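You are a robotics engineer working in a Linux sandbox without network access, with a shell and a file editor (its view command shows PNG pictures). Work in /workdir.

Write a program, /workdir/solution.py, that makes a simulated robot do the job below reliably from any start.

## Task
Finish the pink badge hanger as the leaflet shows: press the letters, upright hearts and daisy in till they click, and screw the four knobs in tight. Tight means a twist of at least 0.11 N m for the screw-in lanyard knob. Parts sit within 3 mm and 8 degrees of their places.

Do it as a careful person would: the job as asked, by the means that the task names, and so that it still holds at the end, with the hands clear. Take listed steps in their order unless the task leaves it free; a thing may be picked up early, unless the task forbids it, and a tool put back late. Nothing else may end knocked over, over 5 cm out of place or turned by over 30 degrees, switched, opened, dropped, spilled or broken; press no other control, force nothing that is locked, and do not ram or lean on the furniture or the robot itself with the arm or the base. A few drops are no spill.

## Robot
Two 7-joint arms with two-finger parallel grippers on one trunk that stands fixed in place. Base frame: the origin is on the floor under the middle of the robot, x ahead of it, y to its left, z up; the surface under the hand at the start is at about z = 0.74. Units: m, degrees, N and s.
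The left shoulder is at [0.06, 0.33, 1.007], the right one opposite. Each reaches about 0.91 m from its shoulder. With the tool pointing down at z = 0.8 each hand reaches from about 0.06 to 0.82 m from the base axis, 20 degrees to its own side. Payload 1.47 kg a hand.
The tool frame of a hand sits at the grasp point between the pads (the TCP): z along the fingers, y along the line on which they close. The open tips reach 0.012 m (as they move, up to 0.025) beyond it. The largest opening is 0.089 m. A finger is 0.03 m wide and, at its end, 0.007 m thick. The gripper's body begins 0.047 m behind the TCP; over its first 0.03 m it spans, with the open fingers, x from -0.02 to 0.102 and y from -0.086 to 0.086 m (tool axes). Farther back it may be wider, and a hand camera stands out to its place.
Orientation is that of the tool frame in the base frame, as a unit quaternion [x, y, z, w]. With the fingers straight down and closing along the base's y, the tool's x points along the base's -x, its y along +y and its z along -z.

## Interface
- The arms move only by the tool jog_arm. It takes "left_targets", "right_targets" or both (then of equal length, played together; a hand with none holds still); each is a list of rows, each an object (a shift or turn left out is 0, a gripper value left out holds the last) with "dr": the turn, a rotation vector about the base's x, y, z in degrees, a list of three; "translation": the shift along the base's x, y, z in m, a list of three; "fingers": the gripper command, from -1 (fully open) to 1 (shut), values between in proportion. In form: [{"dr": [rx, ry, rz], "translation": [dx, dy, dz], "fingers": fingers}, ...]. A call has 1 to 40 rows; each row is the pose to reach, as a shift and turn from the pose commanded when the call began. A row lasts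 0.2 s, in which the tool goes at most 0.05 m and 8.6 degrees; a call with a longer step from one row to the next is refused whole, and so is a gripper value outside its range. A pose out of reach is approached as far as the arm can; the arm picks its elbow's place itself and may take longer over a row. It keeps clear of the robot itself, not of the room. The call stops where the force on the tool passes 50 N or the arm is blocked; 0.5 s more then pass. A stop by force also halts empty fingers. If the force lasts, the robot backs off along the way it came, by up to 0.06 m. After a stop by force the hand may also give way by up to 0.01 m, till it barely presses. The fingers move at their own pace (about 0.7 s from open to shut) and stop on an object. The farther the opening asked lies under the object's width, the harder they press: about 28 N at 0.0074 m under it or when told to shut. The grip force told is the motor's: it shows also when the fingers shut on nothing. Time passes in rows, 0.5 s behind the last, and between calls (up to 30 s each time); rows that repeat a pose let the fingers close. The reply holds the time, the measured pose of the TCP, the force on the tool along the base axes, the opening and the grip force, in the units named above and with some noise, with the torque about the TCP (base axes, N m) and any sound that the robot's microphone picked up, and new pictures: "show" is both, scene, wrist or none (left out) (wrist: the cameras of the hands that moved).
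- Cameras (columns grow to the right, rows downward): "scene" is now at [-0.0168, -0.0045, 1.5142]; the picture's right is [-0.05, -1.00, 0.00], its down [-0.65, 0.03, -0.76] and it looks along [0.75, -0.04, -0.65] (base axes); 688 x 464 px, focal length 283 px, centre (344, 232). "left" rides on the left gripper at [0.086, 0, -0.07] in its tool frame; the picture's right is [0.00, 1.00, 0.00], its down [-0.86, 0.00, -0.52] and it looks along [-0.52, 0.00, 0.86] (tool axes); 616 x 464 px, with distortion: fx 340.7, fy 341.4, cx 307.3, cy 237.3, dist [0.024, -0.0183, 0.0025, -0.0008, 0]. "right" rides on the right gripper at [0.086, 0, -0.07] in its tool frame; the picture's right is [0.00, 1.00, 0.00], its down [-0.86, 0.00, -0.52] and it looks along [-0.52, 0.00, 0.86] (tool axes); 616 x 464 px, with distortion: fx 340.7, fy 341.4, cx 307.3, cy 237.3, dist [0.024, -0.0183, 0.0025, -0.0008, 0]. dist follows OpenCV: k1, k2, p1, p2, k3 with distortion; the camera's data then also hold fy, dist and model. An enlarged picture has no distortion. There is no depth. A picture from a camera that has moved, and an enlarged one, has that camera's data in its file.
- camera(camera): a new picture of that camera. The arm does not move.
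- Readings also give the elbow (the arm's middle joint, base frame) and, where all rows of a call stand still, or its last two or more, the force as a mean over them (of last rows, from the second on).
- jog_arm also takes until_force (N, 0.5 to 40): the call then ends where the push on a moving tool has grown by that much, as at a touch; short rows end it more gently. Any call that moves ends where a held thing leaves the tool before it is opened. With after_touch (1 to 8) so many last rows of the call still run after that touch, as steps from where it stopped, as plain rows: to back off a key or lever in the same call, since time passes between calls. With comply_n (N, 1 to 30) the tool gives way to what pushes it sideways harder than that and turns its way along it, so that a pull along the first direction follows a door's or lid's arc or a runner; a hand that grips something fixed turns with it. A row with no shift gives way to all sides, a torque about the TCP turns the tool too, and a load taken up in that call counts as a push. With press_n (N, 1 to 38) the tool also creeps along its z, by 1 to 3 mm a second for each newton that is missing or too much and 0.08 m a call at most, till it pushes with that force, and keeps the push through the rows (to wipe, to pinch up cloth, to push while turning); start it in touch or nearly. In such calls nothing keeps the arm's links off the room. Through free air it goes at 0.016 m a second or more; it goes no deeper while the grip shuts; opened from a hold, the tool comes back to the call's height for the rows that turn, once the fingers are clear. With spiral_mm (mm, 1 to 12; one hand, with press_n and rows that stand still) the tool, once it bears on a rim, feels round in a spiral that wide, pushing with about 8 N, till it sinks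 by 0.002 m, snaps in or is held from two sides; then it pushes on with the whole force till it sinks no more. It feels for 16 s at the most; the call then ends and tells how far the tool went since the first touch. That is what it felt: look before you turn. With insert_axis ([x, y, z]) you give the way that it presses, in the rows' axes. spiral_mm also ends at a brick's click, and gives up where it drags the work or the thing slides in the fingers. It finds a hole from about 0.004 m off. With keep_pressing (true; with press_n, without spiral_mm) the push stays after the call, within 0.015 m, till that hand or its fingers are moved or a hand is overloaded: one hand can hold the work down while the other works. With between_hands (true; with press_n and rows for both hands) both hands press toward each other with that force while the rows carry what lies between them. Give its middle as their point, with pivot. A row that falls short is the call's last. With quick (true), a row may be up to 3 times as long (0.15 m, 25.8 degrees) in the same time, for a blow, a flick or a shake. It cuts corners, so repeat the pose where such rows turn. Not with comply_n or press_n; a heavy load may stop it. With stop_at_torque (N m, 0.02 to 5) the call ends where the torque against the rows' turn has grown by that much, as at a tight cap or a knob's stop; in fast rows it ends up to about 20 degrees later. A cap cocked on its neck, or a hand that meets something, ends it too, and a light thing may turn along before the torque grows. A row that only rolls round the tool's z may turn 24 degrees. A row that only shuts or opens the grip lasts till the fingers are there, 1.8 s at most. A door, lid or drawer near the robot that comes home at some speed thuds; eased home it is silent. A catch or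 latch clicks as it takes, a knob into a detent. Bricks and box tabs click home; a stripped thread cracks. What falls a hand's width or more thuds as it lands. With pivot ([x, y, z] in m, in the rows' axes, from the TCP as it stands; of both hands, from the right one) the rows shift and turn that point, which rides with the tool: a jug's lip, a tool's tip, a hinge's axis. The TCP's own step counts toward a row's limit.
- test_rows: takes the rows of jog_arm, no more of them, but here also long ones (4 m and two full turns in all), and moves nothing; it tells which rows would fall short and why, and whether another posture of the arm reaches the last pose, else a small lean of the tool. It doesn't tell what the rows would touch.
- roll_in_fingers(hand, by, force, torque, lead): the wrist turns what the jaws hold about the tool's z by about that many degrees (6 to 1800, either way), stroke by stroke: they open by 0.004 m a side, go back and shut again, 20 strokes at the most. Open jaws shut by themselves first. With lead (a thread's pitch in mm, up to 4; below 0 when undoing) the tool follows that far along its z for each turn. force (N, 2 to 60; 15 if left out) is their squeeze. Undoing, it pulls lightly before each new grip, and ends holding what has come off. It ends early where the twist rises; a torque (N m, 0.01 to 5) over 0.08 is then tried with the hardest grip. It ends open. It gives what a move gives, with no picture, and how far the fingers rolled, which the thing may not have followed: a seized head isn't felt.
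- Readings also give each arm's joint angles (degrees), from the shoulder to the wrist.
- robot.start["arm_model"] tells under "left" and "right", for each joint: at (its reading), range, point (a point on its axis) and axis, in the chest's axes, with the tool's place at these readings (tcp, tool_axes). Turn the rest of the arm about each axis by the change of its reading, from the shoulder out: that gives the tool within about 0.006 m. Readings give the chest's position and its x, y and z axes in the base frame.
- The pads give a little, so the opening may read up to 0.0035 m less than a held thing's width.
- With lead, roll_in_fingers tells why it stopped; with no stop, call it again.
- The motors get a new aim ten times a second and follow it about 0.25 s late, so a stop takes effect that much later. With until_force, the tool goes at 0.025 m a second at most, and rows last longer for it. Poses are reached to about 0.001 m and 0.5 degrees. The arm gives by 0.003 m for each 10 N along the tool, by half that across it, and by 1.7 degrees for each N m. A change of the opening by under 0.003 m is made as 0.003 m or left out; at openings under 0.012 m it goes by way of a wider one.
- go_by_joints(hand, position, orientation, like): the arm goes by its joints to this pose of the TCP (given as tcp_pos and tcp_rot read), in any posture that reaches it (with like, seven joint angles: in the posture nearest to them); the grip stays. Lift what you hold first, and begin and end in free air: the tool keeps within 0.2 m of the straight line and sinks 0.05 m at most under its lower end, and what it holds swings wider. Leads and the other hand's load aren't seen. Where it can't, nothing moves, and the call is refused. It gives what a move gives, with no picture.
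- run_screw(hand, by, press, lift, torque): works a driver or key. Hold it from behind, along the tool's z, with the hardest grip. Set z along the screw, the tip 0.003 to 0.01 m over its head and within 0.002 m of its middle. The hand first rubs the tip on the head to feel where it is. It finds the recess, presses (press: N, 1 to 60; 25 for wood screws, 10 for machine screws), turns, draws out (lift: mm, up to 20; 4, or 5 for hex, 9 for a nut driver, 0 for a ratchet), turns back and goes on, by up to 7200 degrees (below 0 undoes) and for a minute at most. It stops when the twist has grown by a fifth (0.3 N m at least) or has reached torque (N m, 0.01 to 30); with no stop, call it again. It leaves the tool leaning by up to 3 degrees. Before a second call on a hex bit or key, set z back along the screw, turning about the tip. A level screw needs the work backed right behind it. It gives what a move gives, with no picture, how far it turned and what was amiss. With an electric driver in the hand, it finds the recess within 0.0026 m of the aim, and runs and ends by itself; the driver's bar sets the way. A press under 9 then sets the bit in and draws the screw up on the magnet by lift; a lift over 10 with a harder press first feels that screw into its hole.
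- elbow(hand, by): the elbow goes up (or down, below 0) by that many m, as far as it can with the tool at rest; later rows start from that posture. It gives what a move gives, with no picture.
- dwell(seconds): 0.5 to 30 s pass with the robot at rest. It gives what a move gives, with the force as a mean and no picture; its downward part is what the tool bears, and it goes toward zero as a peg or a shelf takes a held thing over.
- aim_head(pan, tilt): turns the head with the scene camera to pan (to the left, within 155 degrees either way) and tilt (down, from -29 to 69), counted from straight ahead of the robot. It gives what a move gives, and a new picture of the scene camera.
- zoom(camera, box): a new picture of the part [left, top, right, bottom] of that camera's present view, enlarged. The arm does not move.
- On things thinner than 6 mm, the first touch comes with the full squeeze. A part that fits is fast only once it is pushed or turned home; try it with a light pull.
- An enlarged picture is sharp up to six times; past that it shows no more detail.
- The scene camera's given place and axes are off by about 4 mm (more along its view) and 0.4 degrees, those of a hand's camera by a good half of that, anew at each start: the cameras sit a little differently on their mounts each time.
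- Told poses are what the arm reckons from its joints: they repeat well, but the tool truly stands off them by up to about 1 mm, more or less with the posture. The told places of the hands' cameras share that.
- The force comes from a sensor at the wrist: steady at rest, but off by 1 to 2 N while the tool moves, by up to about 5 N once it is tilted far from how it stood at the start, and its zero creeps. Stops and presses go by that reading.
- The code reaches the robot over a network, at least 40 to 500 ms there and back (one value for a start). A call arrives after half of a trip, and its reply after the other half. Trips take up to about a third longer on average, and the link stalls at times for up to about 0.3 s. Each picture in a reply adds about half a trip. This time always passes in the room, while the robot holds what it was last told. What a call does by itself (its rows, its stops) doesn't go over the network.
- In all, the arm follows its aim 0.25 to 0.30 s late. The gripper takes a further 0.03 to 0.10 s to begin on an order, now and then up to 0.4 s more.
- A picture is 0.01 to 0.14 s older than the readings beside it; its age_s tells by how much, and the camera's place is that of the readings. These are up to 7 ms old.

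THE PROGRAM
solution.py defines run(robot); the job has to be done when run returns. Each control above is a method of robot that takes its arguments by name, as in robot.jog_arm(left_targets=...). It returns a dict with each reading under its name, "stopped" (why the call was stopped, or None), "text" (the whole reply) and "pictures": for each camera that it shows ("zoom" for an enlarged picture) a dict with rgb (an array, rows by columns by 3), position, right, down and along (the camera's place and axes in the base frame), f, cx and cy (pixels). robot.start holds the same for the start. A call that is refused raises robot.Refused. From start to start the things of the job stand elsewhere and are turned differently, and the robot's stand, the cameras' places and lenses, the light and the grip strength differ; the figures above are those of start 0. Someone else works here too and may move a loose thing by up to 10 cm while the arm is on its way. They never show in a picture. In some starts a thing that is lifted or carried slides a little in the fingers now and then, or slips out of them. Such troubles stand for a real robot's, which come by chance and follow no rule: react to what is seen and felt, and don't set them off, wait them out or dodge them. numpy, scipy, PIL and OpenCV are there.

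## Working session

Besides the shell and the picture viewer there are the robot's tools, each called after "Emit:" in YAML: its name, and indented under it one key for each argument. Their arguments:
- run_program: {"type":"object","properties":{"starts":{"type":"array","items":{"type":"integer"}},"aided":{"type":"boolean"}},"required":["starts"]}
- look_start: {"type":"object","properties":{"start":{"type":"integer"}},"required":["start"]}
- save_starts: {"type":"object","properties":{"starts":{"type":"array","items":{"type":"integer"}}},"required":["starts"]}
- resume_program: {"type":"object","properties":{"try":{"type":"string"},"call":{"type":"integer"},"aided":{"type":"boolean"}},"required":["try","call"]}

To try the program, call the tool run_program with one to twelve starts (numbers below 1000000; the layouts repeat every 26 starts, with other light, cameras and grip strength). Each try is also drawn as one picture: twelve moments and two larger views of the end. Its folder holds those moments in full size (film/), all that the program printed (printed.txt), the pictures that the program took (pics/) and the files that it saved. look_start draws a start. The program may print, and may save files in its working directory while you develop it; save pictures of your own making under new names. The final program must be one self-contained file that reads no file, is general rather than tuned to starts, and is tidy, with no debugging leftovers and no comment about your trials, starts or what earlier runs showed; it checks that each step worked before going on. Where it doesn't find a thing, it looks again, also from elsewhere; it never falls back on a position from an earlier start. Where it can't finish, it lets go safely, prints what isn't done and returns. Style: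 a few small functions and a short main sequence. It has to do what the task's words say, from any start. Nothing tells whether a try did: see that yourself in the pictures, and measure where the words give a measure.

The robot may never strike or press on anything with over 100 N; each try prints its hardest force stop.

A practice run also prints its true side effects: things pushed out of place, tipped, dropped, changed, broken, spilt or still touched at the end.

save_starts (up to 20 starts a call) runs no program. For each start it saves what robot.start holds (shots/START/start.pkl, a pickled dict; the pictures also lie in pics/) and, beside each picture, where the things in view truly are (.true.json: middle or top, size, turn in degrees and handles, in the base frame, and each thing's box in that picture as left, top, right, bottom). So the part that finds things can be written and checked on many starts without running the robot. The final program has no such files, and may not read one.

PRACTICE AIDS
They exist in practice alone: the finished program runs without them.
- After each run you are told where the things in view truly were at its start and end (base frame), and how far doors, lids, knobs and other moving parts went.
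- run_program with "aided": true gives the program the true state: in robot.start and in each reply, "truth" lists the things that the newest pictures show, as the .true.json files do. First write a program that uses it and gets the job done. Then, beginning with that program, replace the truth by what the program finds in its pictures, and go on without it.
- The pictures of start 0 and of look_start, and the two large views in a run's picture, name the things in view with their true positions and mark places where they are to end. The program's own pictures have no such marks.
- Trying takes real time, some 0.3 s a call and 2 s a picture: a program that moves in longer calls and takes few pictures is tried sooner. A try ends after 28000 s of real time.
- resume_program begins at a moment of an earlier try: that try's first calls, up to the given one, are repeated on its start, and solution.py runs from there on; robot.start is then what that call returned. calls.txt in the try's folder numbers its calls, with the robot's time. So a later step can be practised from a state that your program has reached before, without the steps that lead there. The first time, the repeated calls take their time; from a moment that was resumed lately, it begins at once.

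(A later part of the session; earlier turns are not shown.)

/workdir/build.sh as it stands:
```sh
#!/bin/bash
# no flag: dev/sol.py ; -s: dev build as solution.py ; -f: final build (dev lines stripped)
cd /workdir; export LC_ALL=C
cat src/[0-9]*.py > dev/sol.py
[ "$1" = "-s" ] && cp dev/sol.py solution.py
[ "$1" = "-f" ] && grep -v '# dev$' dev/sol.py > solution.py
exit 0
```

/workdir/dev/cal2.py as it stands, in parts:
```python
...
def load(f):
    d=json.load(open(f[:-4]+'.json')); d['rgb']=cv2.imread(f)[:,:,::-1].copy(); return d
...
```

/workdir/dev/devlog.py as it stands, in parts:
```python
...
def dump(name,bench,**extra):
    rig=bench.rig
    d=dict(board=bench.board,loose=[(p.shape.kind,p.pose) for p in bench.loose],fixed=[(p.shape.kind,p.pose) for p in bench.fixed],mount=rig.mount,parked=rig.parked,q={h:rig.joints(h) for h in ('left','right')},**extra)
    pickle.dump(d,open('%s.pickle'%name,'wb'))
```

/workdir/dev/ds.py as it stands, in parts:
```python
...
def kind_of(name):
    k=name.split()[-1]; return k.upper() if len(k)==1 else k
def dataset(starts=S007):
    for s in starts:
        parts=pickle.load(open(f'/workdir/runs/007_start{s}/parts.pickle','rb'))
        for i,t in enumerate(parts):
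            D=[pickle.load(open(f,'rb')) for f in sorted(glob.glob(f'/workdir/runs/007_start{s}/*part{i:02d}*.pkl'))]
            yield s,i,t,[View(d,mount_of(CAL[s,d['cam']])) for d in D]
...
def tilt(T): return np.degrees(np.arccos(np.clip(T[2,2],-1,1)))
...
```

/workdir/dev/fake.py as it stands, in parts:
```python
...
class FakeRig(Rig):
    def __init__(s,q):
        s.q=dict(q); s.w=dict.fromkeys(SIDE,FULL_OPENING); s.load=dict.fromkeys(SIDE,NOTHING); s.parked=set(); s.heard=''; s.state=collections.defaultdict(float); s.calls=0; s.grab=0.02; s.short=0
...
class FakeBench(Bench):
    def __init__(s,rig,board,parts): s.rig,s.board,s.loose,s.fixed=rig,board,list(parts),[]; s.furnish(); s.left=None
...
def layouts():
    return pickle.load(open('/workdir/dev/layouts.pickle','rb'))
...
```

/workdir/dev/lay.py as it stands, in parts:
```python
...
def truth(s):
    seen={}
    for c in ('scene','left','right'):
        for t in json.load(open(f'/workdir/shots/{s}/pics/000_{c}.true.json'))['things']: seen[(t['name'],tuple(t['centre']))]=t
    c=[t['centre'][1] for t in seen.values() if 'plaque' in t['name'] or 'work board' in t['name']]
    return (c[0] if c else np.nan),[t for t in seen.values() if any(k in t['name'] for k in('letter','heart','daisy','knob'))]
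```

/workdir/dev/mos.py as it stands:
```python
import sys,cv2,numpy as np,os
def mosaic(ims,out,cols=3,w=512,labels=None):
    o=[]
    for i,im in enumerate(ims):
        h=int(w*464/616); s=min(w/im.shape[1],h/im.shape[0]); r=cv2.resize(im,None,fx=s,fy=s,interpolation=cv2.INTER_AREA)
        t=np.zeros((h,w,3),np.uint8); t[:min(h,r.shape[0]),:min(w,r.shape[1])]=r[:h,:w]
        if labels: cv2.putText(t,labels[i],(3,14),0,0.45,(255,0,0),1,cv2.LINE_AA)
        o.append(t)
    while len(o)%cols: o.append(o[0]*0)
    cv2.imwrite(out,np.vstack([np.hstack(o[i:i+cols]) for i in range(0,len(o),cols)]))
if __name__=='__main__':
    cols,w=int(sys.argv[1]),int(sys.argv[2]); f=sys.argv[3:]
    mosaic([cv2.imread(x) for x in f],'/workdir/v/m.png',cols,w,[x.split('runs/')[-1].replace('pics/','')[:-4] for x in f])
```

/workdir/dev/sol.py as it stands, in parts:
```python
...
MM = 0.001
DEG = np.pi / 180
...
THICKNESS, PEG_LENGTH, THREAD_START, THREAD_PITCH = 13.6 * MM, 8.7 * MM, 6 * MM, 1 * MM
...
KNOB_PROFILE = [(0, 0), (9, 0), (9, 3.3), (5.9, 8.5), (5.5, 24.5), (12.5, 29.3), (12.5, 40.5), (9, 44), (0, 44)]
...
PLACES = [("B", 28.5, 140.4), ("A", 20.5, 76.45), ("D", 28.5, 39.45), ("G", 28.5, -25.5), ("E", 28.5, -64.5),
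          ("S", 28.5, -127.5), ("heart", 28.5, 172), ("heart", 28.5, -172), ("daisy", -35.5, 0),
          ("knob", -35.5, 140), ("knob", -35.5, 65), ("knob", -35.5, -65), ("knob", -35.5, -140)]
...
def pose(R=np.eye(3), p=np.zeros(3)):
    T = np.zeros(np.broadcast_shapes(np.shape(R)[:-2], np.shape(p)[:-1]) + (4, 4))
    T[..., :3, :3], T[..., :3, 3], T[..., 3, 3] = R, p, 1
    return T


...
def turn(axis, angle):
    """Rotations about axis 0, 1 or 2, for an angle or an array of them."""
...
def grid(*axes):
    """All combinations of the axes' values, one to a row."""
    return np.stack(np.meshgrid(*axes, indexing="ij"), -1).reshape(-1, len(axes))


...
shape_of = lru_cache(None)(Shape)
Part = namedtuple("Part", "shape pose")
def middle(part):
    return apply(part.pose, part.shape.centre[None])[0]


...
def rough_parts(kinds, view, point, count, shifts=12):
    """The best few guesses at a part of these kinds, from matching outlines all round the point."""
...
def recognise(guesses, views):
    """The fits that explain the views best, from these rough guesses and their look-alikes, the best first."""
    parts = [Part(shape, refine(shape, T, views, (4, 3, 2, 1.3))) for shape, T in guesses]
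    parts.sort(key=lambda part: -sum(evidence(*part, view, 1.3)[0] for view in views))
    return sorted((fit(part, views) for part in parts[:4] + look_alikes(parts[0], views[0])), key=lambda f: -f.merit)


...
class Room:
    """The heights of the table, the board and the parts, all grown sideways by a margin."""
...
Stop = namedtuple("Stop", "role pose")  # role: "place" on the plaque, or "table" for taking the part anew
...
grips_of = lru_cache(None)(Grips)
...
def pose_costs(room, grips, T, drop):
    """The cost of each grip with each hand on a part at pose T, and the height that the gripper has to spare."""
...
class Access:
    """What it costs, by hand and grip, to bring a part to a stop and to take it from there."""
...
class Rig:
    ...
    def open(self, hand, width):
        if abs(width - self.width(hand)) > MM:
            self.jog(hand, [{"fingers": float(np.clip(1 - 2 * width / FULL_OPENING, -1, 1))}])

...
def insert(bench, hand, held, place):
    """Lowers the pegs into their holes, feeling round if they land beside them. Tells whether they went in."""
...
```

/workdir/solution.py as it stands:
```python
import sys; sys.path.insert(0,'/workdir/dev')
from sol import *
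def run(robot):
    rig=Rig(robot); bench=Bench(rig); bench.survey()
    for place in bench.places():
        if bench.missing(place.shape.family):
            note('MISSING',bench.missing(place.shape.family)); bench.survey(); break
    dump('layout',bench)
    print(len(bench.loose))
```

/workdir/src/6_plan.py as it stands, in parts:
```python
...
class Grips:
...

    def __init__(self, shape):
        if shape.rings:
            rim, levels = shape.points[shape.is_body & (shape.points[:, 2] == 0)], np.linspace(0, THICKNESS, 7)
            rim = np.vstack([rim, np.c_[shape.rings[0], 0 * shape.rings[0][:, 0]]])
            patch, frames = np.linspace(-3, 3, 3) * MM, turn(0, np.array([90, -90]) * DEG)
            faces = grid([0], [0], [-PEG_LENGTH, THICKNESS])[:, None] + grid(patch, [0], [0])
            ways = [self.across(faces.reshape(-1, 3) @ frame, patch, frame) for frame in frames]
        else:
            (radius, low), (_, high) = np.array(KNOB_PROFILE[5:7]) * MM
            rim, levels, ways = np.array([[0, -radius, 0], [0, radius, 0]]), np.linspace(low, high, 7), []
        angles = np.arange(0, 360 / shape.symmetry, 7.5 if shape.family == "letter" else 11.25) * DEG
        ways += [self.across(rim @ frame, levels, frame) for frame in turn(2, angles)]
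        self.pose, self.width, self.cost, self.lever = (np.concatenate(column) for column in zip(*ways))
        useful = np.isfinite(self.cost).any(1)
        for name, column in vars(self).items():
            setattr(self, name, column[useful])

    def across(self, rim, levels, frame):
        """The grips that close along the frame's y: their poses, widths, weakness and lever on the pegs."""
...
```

```bash
cd /workdir; cat dev/fake.py dev/mklay.py dev/lay.py dev/pl0.py dev/cmp.py dev/kv.py
```

```text
"""kinematic stand-in for the robot: runs the real planning/travel code against a known layout"""
import sys,glob,pickle,time,collections,io,contextlib
import sol
from ds import *
LOG=[]
def lognote(*a): LOG.append(' '.join('%.2f'%x if isinstance(x,(float,np.floating)) else str(x) for x in a))
sol.note=lognote; sol.trace=lambda *a:None; sol.keep=lambda *a,**k:''; sol.dump=lambda *a,**k:None
def track(hand,q,T):
    for _ in range(30):
        Ts=forward(hand,q+np.vstack([np.zeros(7),1e-5*np.eye(7)]))[0]
        e=np.r_[T[:3,3]-Ts[0,:3,3],0.3*rotvec(T[:3,:3]@Ts[0,:3,:3].T)]
        if norm(e)<1e-5: break
        J=np.c_[(Ts[1:,:3,3]-Ts[0,:3,3]),0.3*rotvec(Ts[1:,:3,:3]@Ts[0,:3,:3].T)].T/1e-5
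        q=np.clip(q+J.T@np.linalg.solve(J@J.T+1e-5*np.eye(6),e),*LIMITS)
    return q,norm(e)
class FakeRig(Rig):
    def __init__(s,q):
        s.q=dict(q); s.w=dict.fromkeys(SIDE,FULL_OPENING); s.load=dict.fromkeys(SIDE,NOTHING); s.parked=set(); s.heard=''; s.state=collections.defaultdict(float); s.calls=0; s.grab=0.02; s.short=0
    def tool(s,h): return forward(h,s.q[h])[0]
    def joints(s,h): return s.q[h]
    def width(s,h): return s.w[h]
    def view(s,*a): return None
    def call(s,control,**a):
        s.calls+=1
        if control=='go_by_joints': s.q[a['hand']]=np.array(a['like'])*DEG
        elif control=='jog_arm':
            h='left' if 'left_targets' in a else 'right'; T=s.tool(h)
            for r in a[h+'_targets']:
                if 'fingers' in r: s.w[h]=FULL_OPENING*(1-r['fingers'])/2 if r['fingers']<1 else s.grab
                if 'dr' in r:
                    s.q[h],e=track(h,s.q[h],pose(Rotation.from_rotvec(np.array(r['dr'])*DEG).as_matrix()@T[:3,:3],T[:3,3]+r['translation']))
                    if e>0.002: s.short+=1; lognote('SHORT',e,s.q[h]/DEG); return 'fell short'
        return None
def rests(shape):
    centre=shape.corner+np.argwhere(shape.solid).mean(0)*shape.CELL; hull=ConvexHull(shape.points-centre); corners=hull.points[hull.vertices]
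    nudges=np.vstack([turn(2,np.arange(16)*np.pi/8)@turn(1,l*DEG)@UP for l in (3,6,10)]); ups=[]
    for *d,level in hull.equations[np.argsort(-hull.equations[:,3])]:
        u=-np.array(d)
        if (corners@facing(u)@-nudges.T).max(0).min()>-level*(1 if shape.rings else 0.99) and all(np.max(shape.twins[:,:3,:3]@u@v)<0.97 for v in ups): ups.append(u)
    return ups
rests=lru_cache(None)(rests)
def drop_on(room,part):
    return Part(part.shape,shifted(part.pose,-room.above(outline(part)).min()*UP))
def settle(part,room):
    up=part.pose[2,:3]; ups=[t[:3,:3]@u for u in rests(part.shape) for t in part.shape.twins]
    if up[2]>0.6 and part.shape.rings: ups=[u for u in ups if u[2]>0.6]
    u=max(ups,key=lambda u:u@up); w=part.pose[:3,:3]@u; ax=np.cross(w,UP); R=Rotation.from_rotvec(unit(ax)*np.arccos(np.clip(w[2],-1,1))).as_matrix()@part.pose[:3,:3]
    return drop_on(room,Part(part.shape,pose(R,middle(part)-R@part.shape.centre)))
class FakeBench(Bench):
    def __init__(s,rig,board,parts): s.rig,s.board,s.loose,s.fixed=rig,board,list(parts),[]; s.furnish(); s.left=None
    def survey(s): s.rig.park(*SIDE)
    def sweep(s,p): pass
    def inspect(s,family,point):
        h=s.rig.look_at(SIDE,point,CLOSE_UP); a=RANDOM.uniform(0,6.3); s.rig.look_at([h],point,CLOSE_UP,np.array([.7*np.cos(a),.7*np.sin(a),-1]))
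        if s.left is not None: p=settle(s.left,s.rig.room); s.left=None; s.record(p); return p
        return True
_let_go,_pick=sol.let_go,sol.pick
def let_go(bench,hand,held):
    p=_let_go(bench,hand,held); bench.left=p if p.pose[0,3]<0.47 else None; return p
def pick(bench,part,hand,grip,width): bench.rig.grab=width; lognote('PICK',part.shape.kind,middle(part),int(tilt(part.pose))); return _pick(bench,part,hand,grip,width)
def insert(bench,hand,held,place): bench.rig.shift(hand,-0.022*UP); return True
def feel(rig,place,part):
    rig.grab=0
    try: return _feel(rig,place,part)
    except Lost: return next(iter(set(SIDE)-rig.parked)),0
_feel=sol.feel_top
def press_home(rig,place,part,clicks): feel(rig,place,part); return True
def screw_home(bench,place,knob): bench.rig.grab=0.025; h,held=sol.grip_knob(bench.rig,place,knob); _let_go(bench,h,held); feel(bench.rig,place,knob)
sol.let_go,sol.pick,sol.insert,sol.press_home,sol.screw_home=let_go,pick,insert,press_home,screw_home
sol.look_down=lambda rig,hand,part,in_hole=False:part
sol.see_held=lambda rig,hand,held:held
def parked_q(room):
    q={}
    for h in SIDE:
        Q,c=postures(h,pose(turn(2,SIDE[h]*np.pi/2)@turn(0,np.pi),[0.33,0.43 if h=='left' else room.wall+0.25,1.0]),room,1,0); q[h]=Q[c.argmin()]
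    return q
def play(board,parts,look=True):
    LOG.clear(); rig=FakeRig(parked_q(Room(board,parts))); bench=FakeBench(rig,board,parts); failed=[]
    for p in sorted(parts,key=lambda p:-p.pose[1,3]) if look else []:
        try: bench.inspect(p.shape.family,middle(p))
        except Trouble as e: lognote('TROUBLE look',e,middle(p))
    with contextlib.redirect_stdout(io.StringIO()):
        for place in bench.places():
            if not any(p.shape is place.shape for p in bench.loose): continue
            if install(bench,place): bench.record(place,fixed=True)
            else: failed.append(place.shape.kind)
    return failed,rig
def layouts():
    return pickle.load(open('/workdir/dev/layouts.pickle','rb'))
if __name__=='__main__':
    sol.MOST_TRIES=6; L=layouts()
    for s in (map(int,sys.argv[1:]) if sys.argv[1:] else sorted(L)):
        t=time.time(); board,parts=L[s]; failed,rig=play(board,[Part(shape_of(k),T) for k,T in parts])
        print(s,'parts',len(parts),'failed',failed,'moves',sum(l.startswith('MOVE') for l in LOG),'calls',rig.calls,'short',rig.short,'%.0fs'%(time.time()-t),dict(collections.Counter(l[8:70] for l in LOG if l.startswith('TROUBLE'))),flush=True)
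        open('/tmp/fake%d.log'%s,'w').write('\n'.join(LOG))
"""collects the parts' poses of all 26 layouts from surveys and dataset fits"""
from pl0 import *
from lay import truth
import os
L=pickle.load(open('layouts.pickle','rb')) if os.path.exists('layouts.pickle') else {}
def add(s,board,parts):
    c,T=truth(s%26); b,have=L.get(s%26,(board,[])); have=list(have)
    for p in parts:
        near=[t for t in T if norm(bbox_centre(*p)-t['centre'])<0.005 and kind_of(t['name'])==p.shape.kind]
        if (near or (len(T)<13 and 0.74<middle(p)[2]<0.775 and len(have)<13)) and all(norm(middle(p)-middle(Part(shape_of(k),M)))>0.012 for k,M in have): have.append((p.shape.kind,p.pose))
    L[s%26]=(b,have)
for d in sorted(glob.glob('/workdir/runs/01[3-9]_start*')+glob.glob('/workdir/runs/02*_start*')):
    s=int(d.split('start')[1])
    if not os.path.exists(d+'/log.txt'): continue
    try: add(s,*layout(d.split('/')[-1]))
    except Exception as e: print(d,e)
pickle.dump(L,open('layouts.pickle','wb')); print({s:len(L[s][1]) for s in sorted(L)},'missing',[s for s in range(26) if s not in L])
import json,glob,numpy as np
def truth(s):
    seen={}
    for c in ('scene','left','right'):
        for t in json.load(open(f'/workdir/shots/{s}/pics/000_{c}.true.json'))['things']: seen[(t['name'],tuple(t['centre']))]=t
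    c=[t['centre'][1] for t in seen.values() if 'plaque' in t['name'] or 'work board' in t['name']]
    return (c[0] if c else np.nan),[t for t in seen.values() if any(k in t['name'] for k in('letter','heart','daisy','knob'))]
"""reconstruct the surveyed layout of a run from its kept pictures"""
import glob,re,sys
from kv import *
def layout(run,upto=None):
    log=open(f'/workdir/runs/{run}/log.txt').read().split('\n')
    b=[np.array(re.findall(r'\[([^\]]*)\]',l)[2].split(),float)*MM for l in log if 'calibrated' in l]
    board=pose(p=np.mean(b,0)); parts=[]
    for l in log:
        if 'surveyed' in l and upto is None: break
        m=re.search(r'found \S+ merit (\S+).*share (\S+).* k(\d+)$',l)
        if m:
            if upto and int(m[3])>upto: break
            if float(m[1])>0 and float(m[2])>0.45:
                k,T=pickle.load(open(glob.glob(f'/workdir/runs/{run}/k{m[3]}*')[0],'rb'))['parts'][0]
                p=Part(shape_of(k),T); parts=[q for q in parts if norm(middle(q)-middle(p))>0.02]+[p]
    return board,parts
def places(board): return [Part(shape_of(kind), board @ pose(p=np.array([x, y, 0]) * MM)) for kind, x, y in PLACES]
import sys,glob,pickle
from ds import *
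from lay import truth
for d in sorted(glob.glob('/workdir/runs/%s_start*'%sys.argv[1])):
    s=int(d.split('start')[1]); L=pickle.load(open(d+'/layout.pickle','rb')); c,T=truth(s%26)
    P=[Part(shape_of(k),M) for k,M in L['loose']]; out=[]
    for t in T:
        p=min(P,key=lambda p:norm(bbox_centre(*p)-t['centre']))
        e=norm(bbox_centre(*p)-t['centre'])
        if e>0.005 or p.shape.kind!=kind_of(t['name']) or abs(tilt(p.pose)-t['tilt'])>6 and abs(180-tilt(p.pose)-t['tilt'])>6 : out.append('%s %s tilt %d: got %s err %.0f tilt %d'%(kind_of(t['name']),t['centre'],t['tilt'],p.shape.kind,e*1000,tilt(p.pose)))
    print(s,len(P),out)
"""kv.py rundir cols w k001 k002 ... -> v/m.png with fitted parts drawn"""
import sys,glob,pickle
from ds import *
from mos import mosaic
def kload(f):
    d=pickle.load(open(f,'rb')); v=View.__new__(View); v.__dict__.update(d); v.cache={}; v.rgb=cv2.imdecode(d['jpg'],1)[:,:,::-1].copy(); return v
if __name__=='__main__':
    cols,w=int(sys.argv[1]),int(sys.argv[2]); ims=[];lab=[]
    for a in sys.argv[3:]:
        if '_start' in a: run=a; continue
        for f in sorted(glob.glob(f'/workdir/runs/{run}/k{a}*.pkl')):
            v=kload(f); ims.append(draw(v,getattr(v,'parts',[]))); lab.append(run[9:]+' '+f.split('/')[-1][1:-4])
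    mosaic(ims[:30],'/workdir/v/m.png',cols,w,lab)
```

```bash
cd /workdir; ./build.sh; cd dev; timeout 550 python fake.py 0 22 2>&1 | tail -30
```

```text
0 parts 13 failed [] moves 16 calls 486 short 0 11s {}
22 parts 13 failed ['heart', 'knob'] moves 13 calls 480 short 0 11s {'no grip will do for the heart': 6, 'no grip will do for the knob': 6}
```

```bash
cd /workdir/dev; timeout 570 python fake.py 2>&1 | tail -30
```

```text
0 parts 13 failed [] moves 16 calls 486 short 0 11s {}
2 parts 13 failed ['knob'] moves 16 calls 520 short 0 17s {'no grip will do for the knob': 6}
3 parts 13 failed [] moves 18 calls 546 short 2 15s {'the left arm was stopped: fell short': 1}
4 parts 13 failed ['knob', 'knob', 'knob'] moves 14 calls 512 short 0 19s {'no grip will do for the knob': 18}
5 parts 13 failed [] moves 19 calls 564 short 0 17s {}
6 parts 13 failed ['knob'] moves 14 calls 454 short 0 8s {'the left arm has no free way': 1, 'no grip will do for the knob': 6}
7 parts 13 failed ['heart'] moves 12 calls 434 short 0 5s {'no grip will do for the heart': 6}
9 parts 12 failed [] moves 15 calls 462 short 0 11s {}
12 parts 13 failed ['knob', 'knob', 'knob', 'knob'] moves 10 calls 407 short 0 9s {'no grip will do for the knob': 23}
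13 parts 12 failed [] moves 15 calls 448 short 0 15s {}
15 parts 12 failed ['knob', 'knob'] moves 13 calls 439 short 0 16s {'no grip will do for the knob': 12}
16 parts 13 failed ['knob', 'knob', 'knob'] moves 10 calls 404 short 0 8s {'no grip will do for the knob': 18}
17 parts 13 failed ['knob', 'knob'] moves 14 calls 491 short 0 17s {'no grip will do for the knob': 12}
18 parts 13 failed [] moves 16 calls 509 short 0 14s {}
19 parts 13 failed ['knob', 'knob', 'knob'] moves 11 calls 433 short 0 12s {'no grip will do for the knob': 18}
21 parts 13 failed [] moves 17 calls 510 short 0 21s {}
22 parts 13 failed ['heart', 'knob'] moves 13 calls 479 short 0 11s {'no grip will do for the heart': 6, 'no grip will do for the knob': 6}
25 parts 13 failed ['B'] moves 20 calls 514 short 0 30s {'the left arm has no free way': 6}
```

```bash
cd /workdir/dev; cat ds.py; cat ev1.py; ls ../runs/007_start1 | head -40
```

```text
import pickle,glob,time,sys
from sol import *
np.set_printoptions(precision=3,suppress=True,linewidth=170)
CAL=pickle.load(open('/workdir/dev/cal007.pickle','rb'))
S007=(0,5,8,10,11,13,20,22,25,14,3,1)
def mount_of(x): return pose(Rotation.from_rotvec(x[3:6]).as_matrix(),x[:3])
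def kind_of(name):
    k=name.split()[-1]; return k.upper() if len(k)==1 else k
def dataset(starts=S007):
    for s in starts:
        parts=pickle.load(open(f'/workdir/runs/007_start{s}/parts.pickle','rb'))
        for i,t in enumerate(parts):
            D=[pickle.load(open(f,'rb')) for f in sorted(glob.glob(f'/workdir/runs/007_start{s}/*part{i:02d}*.pkl'))]
            yield s,i,t,[View(d,mount_of(CAL[s,d['cam']])) for d in D]
def bbox_centre(shape,T): return apply(T,((shape.points.min(0)+shape.points.max(0))/2)[None])[0]
def tilt(T): return np.degrees(np.arccos(np.clip(T[2,2],-1,1)))
def draw(view,items,crop=None):
    im=np.ascontiguousarray((255*(view.rgb/255.)**0.7).astype(np.uint8)[:,:,::-1])
    for kind,T in items:
        e=Edges(shape_of(kind),T,view)
        for p,o in zip(view.project(apply(T,e.shape.points[e.i])),e.outer): cv2.circle(im,tuple(np.int32(p*8)),12 if view.scale(T[:3,3])>2500 else 4,(0,255,0) if o else (255,255,0),-1,cv2.LINE_AA,3)
    return im
from ds import *
from mos import mosaic
starts=[int(a) for a in sys.argv[1:]] or S007
rng=np.random.default_rng(0); bad=[];lab=[];out={};t0=time.time();n=0;errs=[];gaps=[]
for s,i,t,V in dataset(starts):
    k=kind_of(t['name']); kinds=LETTERS if k in LETTERS else (k,)
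    p=np.array(t['centre'])+rng.normal(0,0.004,3)+[0,0,0.003]
    r=recognise(rough_parts(kinds,V[0],p,10),V[:1])
    r=recognise([f.part for f in r[:4]]+rough_parts(kinds,V[1],middle(r[0].part) if r[0].share>.6 else p,8),V); n+=1
    m,sh,(S,T)=r[0]; kk=S.kind
    e=(bbox_centre(S,T)-t['centre'])*1000; dt=tilt(T)-t['tilt']
    gap=m-max([x.merit for x in r if differs(x.part,r[0].part,5*MM,.2)]+[0]); errs.append(np.r_[e,dt,sh]); gaps.append(gap)
    if kk!=k or norm(e)>4 or abs(dt)>3 or sh<0.65 or gap<8:
        print(s,i,k,kk,'err',e.round(1),'tilt',t['tilt'],round(tilt(T),1),'merit %.0f share %.2f gap %.0f'%(m,sh,gap))
errs=np.array(errs); print(n,(time.time()-t0)/n,'s each; median',np.median(errs,0),'mad',np.median(abs(errs-np.median(errs,0)),0),np.percentile(gaps,[5,10,25,50]))
001_head.pkl
002_head.pkl
003_headzoom.pkl
004_headzoom.pkl
005_cal.pkl
006_cal.pkl
007_cal.pkl
008_survey.pkl
009_survey.pkl
010_part05_s.pkl
011_part05_s.pkl
012_part01_a.pkl
013_part01_a.pkl
014_part08_daisy.pkl
015_part08_daisy.pkl
016_part02_d.pkl
017_part02_d.pkl
018_part07_heart.pkl
019_part07_heart.pkl
020_part11_knob.pkl
021_part11_knob.pkl
022_part12_knob.pkl
023_part12_knob.pkl
024_cal.pkl
025_cal.pkl
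026_cal.pkl
027_survey.pkl
028_survey.pkl
029_part10_knob.pkl
030_part10_knob.pkl
031_part03_g.pkl
032_part03_g.pkl
033_part00_b.pkl
034_part00_b.pkl
035_part09_knob.pkl
036_part09_knob.pkl
037_part04_e.pkl
038_part04_e.pkl
039_part06_heart.pkl
040_part06_heart.pkl
```

```bash
cd /workdir/dev; cat > mklay2.py <<'EOF'
from ds import *
from lay import truth
L=pickle.load(open('layouts.pickle','rb'))
new={}
for s,i,t,V in dataset((1,8,10,11,14,20,13)):
    k=kind_of(t['name']); p=np.array(t['centre'])
    r=recognise(rough_parts((k,),V[0],p,10),V[:1])
    r=recognise([f.part for f in r[:4]]+rough_parts((k,),V[1],p,8),V)
    new.setdefault(s,[]).append((k,r[0].part.pose))
for s in new:
    c,_=truth(s); L[s]=(pose(p=[0.557,c,0.768]),new[s]); print(s,c,len(new[s]))
pickle.dump(L,open('layouts.pickle','wb'))
EOF
timeout 500 python mklay2.py; for s in 4 12; do grep -v "best stop\|seat" /tmp/fake$s.log | tail -12; done; python - <<'EOF'
import sys; sys.path.insert(0,'/workdir/dev')
from ds import *
L=pickle.load(open('/workdir/dev/layouts.pickle','rb'))
for s in sorted(L):
    b,P=L[s]
    print(s,b[:3,3],[(np.round(middle(Part(shape_of(k),T))*1000).astype(int).tolist(),int(tilt(T))) for k,T in P if k=='knob'])
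EOF
```

```text
1 -0.025 13
8 -0.125 13
10 -0.225 13
11 -0.125 13
14 -0.075 13
20 -0.225 13
13 -0.225 13
TROUBLE no grip will do for the knob
TROUBLE no grip will do for the knob
TROUBLE no grip will do for the knob
TROUBLE no grip will do for the knob
TROUBLE no grip will do for the knob
TROUBLE no grip will do for the knob
TROUBLE no grip will do for the knob
TROUBLE no grip will do for the knob
TROUBLE no grip will do for the knob
TROUBLE no grip will do for the knob
TROUBLE no grip will do for the knob
TROUBLE no grip will do for the knob
TROUBLE no grip will do for the knob
TROUBLE no grip will do for the knob
TROUBLE no grip will do for the knob
TROUBLE no grip will do for the knob
TROUBLE no grip will do for the knob
TROUBLE no grip will do for the knob
TROUBLE no grip will do for the knob
TROUBLE no grip will do for the knob
TROUBLE no grip will do for the knob
TROUBLE no grip will do for the knob
TROUBLE no grip will do for the knob
TROUBLE no grip will do for the knob
0 [ 0.557 -0.025  0.768] [([677, 165, 760], 82), ([724, -267, 760], 83), ([469, -350, 760], 83), ([765, 7, 757], 64)]
1 [ 0.557 -0.025  0.768] [([730, 210, 760], 83), ([397, 79, 752], 83), ([753, -373, 760], 82), ([761, -63, 755], 98)]
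2 [ 0.557 -0.125  0.769] [([692, 29, 761], 84), ([731, -72, 761], 83), ([705, -351, 762], 82), ([370, -48, 752], 82)]
3 [ 0.556 -0.075  0.768] [([749, 107, 761], 83), ([708, 75, 760], 83), ([761, 25, 755], 98), ([741, -43, 761], 83)]
4 [ 0.556 -0.075  0.769] [([680, 142, 759], 84), ([672, -112, 759], 84), ([765, -359, 758], 64), ([666, 42, 761], 83)]
5 [ 0.557 -0.025  0.769] [([438, 57, 755], 98), ([741, -7, 760], 82), ([677, -261, 759], 82), ([748, 140, 762], 83)]
6 [ 0.557 -0.126  0.769] [([708, 94, 759], 83), ([727, 11, 758], 82), ([434, -199, 755], 65), ([746, -332, 762], 82)]
7 [ 0.557 -0.225  0.769] [([434, 57, 757], 64), ([665, -262, 761], 83), ([354, -361, 752], 82), ([365, -90, 752], 83)]
8 [ 0.557 -0.125  0.768] [([724, 72, 761], 83), ([743, -58, 761], 83), ([419, -213, 752], 83), ([470, -408, 761], 83)]
9 [ 0.557 -0.225  0.768] [([671, 10, 761], 82), ([659, -252, 759], 84), ([704, -452, 759], 83), ([340, -172, 751], 82)]
10 [ 0.557 -0.225  0.768] [([768, 50, 754], 97), ([728, -260, 757], 83), ([738, -185, 758], 82), ([663, -24, 760], 83)]
11 [ 0.557 -0.125  0.768] [([668, 24, 762], 88), ([734, -306, 761], 82), ([697, -280, 760], 83), ([741, -67, 761], 82)]
12 [ 0.556 -0.225  0.769] [([749, 179, 758], 65), ([673, -94, 761], 83), ([735, -121, 759], 83), ([663, -152, 759], 83)]
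13 [ 0.557 -0.225  0.768] [([680, -59, 762], 83), ([395, -259, 750], 83), ([672, -403, 760], 83), ([742, -365, 760], 82)]
14 [ 0.557 -0.075  0.768] [([765, 38, 757], 64), ([723, -257, 761], 82), ([439, -76, 756], 98), ([746, -473, 755], 99)]
15 [ 0.557 -0.175  0.769] [([437, -73, 757], 65), ([743, -155, 760], 83), ([704, -399, 760], 82), ([738, 172, 760], 83)]
16 [ 0.556 -0.075  0.769] [([664, 10, 760], 82), ([671, -75, 759], 83), ([733, -237, 760], 83), ([816, -395, 752], 83)]
17 [ 0.556 -0.025  0.769] [([720, 109, 758], 83), ([666, -123, 760], 83), ([462, -302, 762], 82), ([729, -153, 761], 82)]
18 [ 0.556 -0.124  0.768] [([557, 396, 752], 83), ([748, -104, 760], 89), ([427, -202, 752], 84), ([684, -301, 760], 82)]
19 [ 0.557 -0.025  0.769] [([449, -80, 761], 83), ([664, -141, 760], 83), ([660, 61, 761], 83), ([759, -296, 756], 98)]
20 [ 0.557 -0.225  0.768] [([733, -398, 760], 83), ([659, -239, 760], 83), ([670, -72, 760], 83), ([731, -125, 760], 83)]
21 [ 0.557 -0.125  0.769] [([749, 19, 761], 83), ([455, 24, 760], 83), ([666, -91, 760], 83), ([738, -284, 762], 83)]
22 [ 0.557 -0.126  0.769] [([760, -127, 756], 93), ([732, -221, 758], 82), ([678, -339, 761], 83), ([373, 51, 752], 83)]
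25 [ 0.556 -0.124  0.768] [([708, 112, 761], 84), ([761, -110, 756], 66), ([742, -255, 760], 82), ([365, -408, 751], 82)]
```

```bash
cd /workdir/dev; cat > why.py <<'EOF'
from fake import *
def why(board,parts,i,verbose=True):
    part=parts[i]; others=[p for j,p in enumerate(parts) if j!=i]
    room=Room(board,others); g=grips_of(part.shape)
    src=Access(room,part.shape,g,Stop('source',part.pose))
    sp=max(pose_costs(room,g,part.pose@t,0)[1].max() for t in part.shape.twins)
    print(part.shape.kind,np.round(middle(part)*1000),'tilt %d'%tilt(part.pose),'axis',part.pose[:3,2].round(2),'take min',src.take.min((1,2)),'n',np.isfinite(src.take).any(2).sum(1),'best spare %.1f'%(sp*1000))
if __name__=='__main__':
    L=layouts()
    for s in map(int,sys.argv[1:]):
        board,P=L[s]; parts=[Part(shape_of(k),T) for k,T in P if k=='knob']
        fixed=[Part(shape_of(kind), board @ pose(p=np.array([x, y, 0]) * MM)) for kind, x, y in PLACES if kind!='knob']
        for i in range(len(parts)): why(board,parts+fixed,i)
EOF
python why.py 4 12 16 19 2 6 22
```

```text
knob [680. 142. 759.] tilt 84 axis [-0.99 -0.13  0.1 ] take min [3.377 5.704] n [14  8] best spare 5.6
knob [ 672. -112.  759.] tilt 84 axis [-0.07  0.99  0.1 ] take min [inf inf] n [0 0] best spare -1.0
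knob [ 765. -359.  758.] tilt 64 axis [-0.86 -0.29  0.42] take min [  inf 3.503] n [ 0 11] best spare 9.4
knob [666.  42. 761.] tilt 83 axis [0.45 0.89 0.12] take min [4.505 4.673] n [12  8] best spare 3.3
knob [749. 179. 758.] tilt 65 axis [-0.58 -0.7   0.42] take min [3.843 6.338] n [16  4] best spare 10.8
knob [673. -94. 761.] tilt 83 axis [0.34 0.93 0.11] take min [4.668 4.472] n [16 15] best spare 6.5
knob [ 735. -121.  759.] tilt 83 axis [ 0.14 -0.98  0.11] take min [inf inf] n [0 0] best spare -1.4
knob [ 663. -152.  759.] tilt 83 axis [ 0.31 -0.94  0.11] take min [inf inf] n [0 0] best spare -4.5
knob [664.  10. 760.] tilt 82 axis [-0.39 -0.91  0.13] take min [  inf 9.772] n [0 3] best spare 0.7
knob [671. -75. 759.] tilt 83 axis [-0.03  0.99  0.12] take min [inf inf] n [0 0] best spare -1.6
knob [ 733. -237.  760.] tilt 83 axis [-0.13  0.98  0.12] take min [  inf 3.732] n [ 0 20] best spare 7.9
knob [ 816. -395.  752.] tilt 83 axis [0.78 0.61 0.12] take min [ inf 4.48] n [ 0 10] best spare 7.9
knob [449. -80. 761.] tilt 83 axis [0.06 0.99 0.11] take min [3.409 3.416] n [20 24] best spare 7.2
knob [ 664. -141.  760.] tilt 83 axis [0.38 0.92 0.11] take min [inf inf] n [0 0] best spare -0.6
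knob [660.  61. 761.] tilt 83 axis [0.26 0.96 0.11] take min [inf inf] n [0 0] best spare -0.2
knob [ 759. -296.  756.] tilt 98 axis [ 0.96  0.23 -0.15] take min [  inf 4.983] n [0 8] best spare 4.2
knob [692.  29. 761.] tilt 84 axis [0.94 0.32 0.1 ] take min [4.034 4.048] n [10  6] best spare 5.7
knob [731. -72. 761.] tilt 83 axis [-0.09  0.99  0.11] take min [inf inf] n [0 0] best spare 0.4
knob [ 705. -351.  762.] tilt 82 axis [-0.95  0.27  0.13] take min [ inf 3.37] n [ 0 14] best spare 8.7
knob [370. -48. 752.] tilt 82 axis [-0.81 -0.57  0.13] take min [3.182 3.077] n [21 22] best spare 8.1
knob [708.  94. 759.] tilt 83 axis [-0.09  0.99  0.12] take min [3.485 6.91 ] n [12  6] best spare 7.5
knob [727.  11. 758.] tilt 82 axis [ 0.44 -0.89  0.13] take min [inf inf] n [0 0] best spare -2.3
knob [ 434. -199.  755.] tilt 65 axis [0.62 0.66 0.42] take min [3.518 3.309] n [20 21] best spare 8.9
knob [ 746. -332.  762.] tilt 82 axis [-0.39  0.91  0.13] take min [  inf 3.561] n [ 0 20] best spare 11.2
knob [ 760. -127.  756.] tilt 93 axis [ 1.   -0.02 -0.06] take min [6.766 5.896] n [2 6] best spare 9.0
knob [ 732. -221.  758.] tilt 82 axis [ 0.03 -0.99  0.13] take min [inf inf] n [0 0] best spare -1.2
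knob [ 678. -339.  761.] tilt 83 axis [0.69 0.71 0.11] take min [  inf 3.402] n [ 0 16] best spare 7.9
knob [373.  51. 752.] tilt 83 axis [-0.49  0.86  0.12] take min [3.068 3.18 ] n [22 20] best spare 8.3
```

```bash
cd /workdir; python - <<'EOF'
import re
p='src/6_plan.py'; s=open(p).read()
old=s[s.index("    def __init__(self, shape):\n        if shape.rings:"):s.index("        angles = np.arange(0, 360 / shape.symmetry")]
new='''    def __init__(self, shape):
        if shape.rings:
            rim, levels = shape.points[shape.is_body & (shape.points[:, 2] == 0)], np.linspace(0, THICKNESS, 7)
            rim = np.vstack([rim, np.c_[shape.rings[0], 0 * shape.rings[0][:, 0]]])
        else:
            (radius, low), (_, high) = np.array(KNOB_PROFILE[5:7]) * MM
            rim, levels = np.array([[0, -radius, 0], [0, radius, 0]]), np.linspace(low, high, 7)
        patch = np.linspace(-3, 3, 3) * MM
        ends = grid(patch, [0], [shape.points[:, 2].min(), shape.points[:, 2].max()])
        ways = [self.across(ends @ frame, patch, frame) for frame in turn(0, np.array([90, -90]) * DEG)]
'''
s=s.replace(old,new); open(p,'w').write(s)
EOF
./build.sh; cd dev; (timeout 570 python fake.py 0 1 2 3 4 5 6 7 8 9 10 11 12 > /tmp/a.txt 2>&1 &) ; timeout 570 python fake.py 13 14 15 16 17 18 19 20 21 22 25 > /tmp/b.txt 2>&1; sleep 30; cat /tmp/a.txt /tmp/b.txt
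```

```text
0 parts 13 failed [] moves 16 calls 486 short 0 16s {}
1 parts 13 failed ['knob', 'knob', 'knob'] moves 13 calls 518 short 0 57s {'no grip will do for the knob': 18}
2 parts 13 failed [] moves 18 calls 543 short 0 22s {}
3 parts 13 failed [] moves 18 calls 535 short 2 26s {'the left arm was stopped: fell short': 1}
4 parts 13 failed [] moves 18 calls 552 short 0 27s {}
5 parts 13 failed [] moves 19 calls 569 short 0 29s {}
6 parts 13 failed ['G'] moves 20 calls 514 short 0 15s {'the left arm has no free way': 6}
7 parts 13 failed ['heart'] moves 12 calls 442 short 0 7s {'no grip will do for the heart': 6}
8 parts 13 failed [] moves 14 calls 440 short 0 9s {}
9 parts 12 failed [] moves 15 calls 463 short 0 18s {}
10 parts 13 failed ['heart', 'knob', 'knob', 'knob'] moves 11 calls 432 short 0 18s {'the right arm has no free way': 1, 'no grip will do for the knob': 18}
13 parts 13 failed [] moves 15 calls 457 short 0 18s {}
14 parts 13 failed ['heart'] moves 15 calls 521 short 0 16s {'no grip will do for the heart': 6}
15 parts 12 failed [] moves 17 calls 495 short 0 20s {}
16 parts 13 failed [] moves 15 calls 460 short 0 10s {}
17 parts 13 failed [] moves 17 calls 516 short 0 19s {}
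18 parts 13 failed [] moves 16 calls 501 short 0 16s {}
19 parts 13 failed ['knob', 'knob', 'knob'] moves 11 calls 439 short 0 15s {'no grip will do for the knob': 18}
20 parts 13 failed ['knob', 'knob', 'knob'] moves 14 calls 498 short 0 22s {'no grip will do for the knob': 16}
21 parts 13 failed [] moves 17 calls 511 short 0 26s {}
22 parts 13 failed ['heart'] moves 15 calls 497 short 0 18s {'no grip will do for the heart': 6}
25 parts 13 failed ['B', 'S'] moves 20 calls 527 short 2 44s {'the left arm has no free way': 4, 'the right arm has no free way': 1}
```

```bash
cd /workdir/dev; cat /tmp/a.txt | tail -3; python why.py 1 10 19 20 | grep -n "inf inf"; for s in 6 25 10 3; do echo == $s; grep -B4 -m2 "no free way\|fell short" /tmp/fake$s.log; done
```

```text
8 parts 13 failed [] moves 14 calls 440 short 0 9s {}
9 parts 12 failed [] moves 15 calls 463 short 0 18s {}
10 parts 13 failed ['heart', 'knob', 'knob', 'knob'] moves 11 calls 432 short 0 18s {'the right arm has no free way': 1, 'no grip will do for the knob': 18}
6:knob [ 728. -260.  757.] tilt 83 axis [0.11 0.99 0.11] take min [inf inf] n [0 0] best spare -2.9
7:knob [ 738. -185.  758.] tilt 82 axis [ 0.35 -0.93  0.12] take min [inf inf] n [0 0] best spare -0.8
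10:knob [ 664. -141.  760.] tilt 83 axis [0.38 0.92 0.11] take min [inf inf] n [0 0] best spare -0.6
11:knob [660.  61. 761.] tilt 83 axis [0.26 0.96 0.11] take min [inf inf] n [0 0] best spare 1.0
16:knob [ 731. -125.  760.] tilt 83 axis [0.24 0.97 0.11] take min [inf inf] n [0 0] best spare 1.2
== 6
  seat? [-0. -0. -0.] lean 0.00 twist 0.00
  best stop place 7.76 [ 0.586 -0.151  0.769] 1.00
MOVE G left to place pick z [ 0.021 -0.496 -0.868] put z [ 0.242 -0.242 -0.94 ] w 48.58
PICK G [0.767 0.152 0.758] 20
TROUBLE the left arm has no free way
  best stop place 8.98 [ 0.586 -0.151  0.769] 1.00
MOVE G left to place pick z [ 0.021 -0.496 -0.868] put z [ 0.242 -0.242 -0.94 ] w 48.58
PICK G [0.767 0.152 0.758] 20
TROUBLE the left arm has no free way
== 25
  best stop table 21.04 [0.338 0.    0.749] 0.96
MOVE B left to table pick z [ 0.027 -0.561 -0.827] put z [-0.621 -0.304 -0.722] w 56.76
PICK B [0.767 0.178 0.758] 24
TROUBLE the left arm has no free way
  best stop table 21.57 [0.35  0.012 0.749] 0.96
MOVE B left to table pick z [ 0.027 -0.561 -0.827] put z [-0.304  0.621 -0.722] w 56.76
PICK B [0.767 0.178 0.758] 24
TROUBLE the left arm has no free way
== 10
  best stop table 20.64 [0.344 0.001 0.752] 0.71
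MOVE heart right to table pick z [ 0.047  0.168 -0.985] put z [ 0.579 -0.574 -0.579] w 22.30
PICK heart [ 0.552 -0.643  0.75 ] 88
  shut 0.00 0.00 off [-0.004  0.007 -0.001]
TROUBLE the right arm has no free way
== 3
MOVE knob left to table pick z [ 0.773  0.102 -0.626] put z [ 0.    -0.919 -0.394] w 25.00
PICK knob [0.761 0.025 0.755] 98
  shut 0.00 0.00 off [0. 0. 0.]
SHORT 0.00 [ 135.99   -47.209 -111.995  145.739   97.062   22.612 -175.   ]
TROUBLE the left arm was stopped: fell short
```

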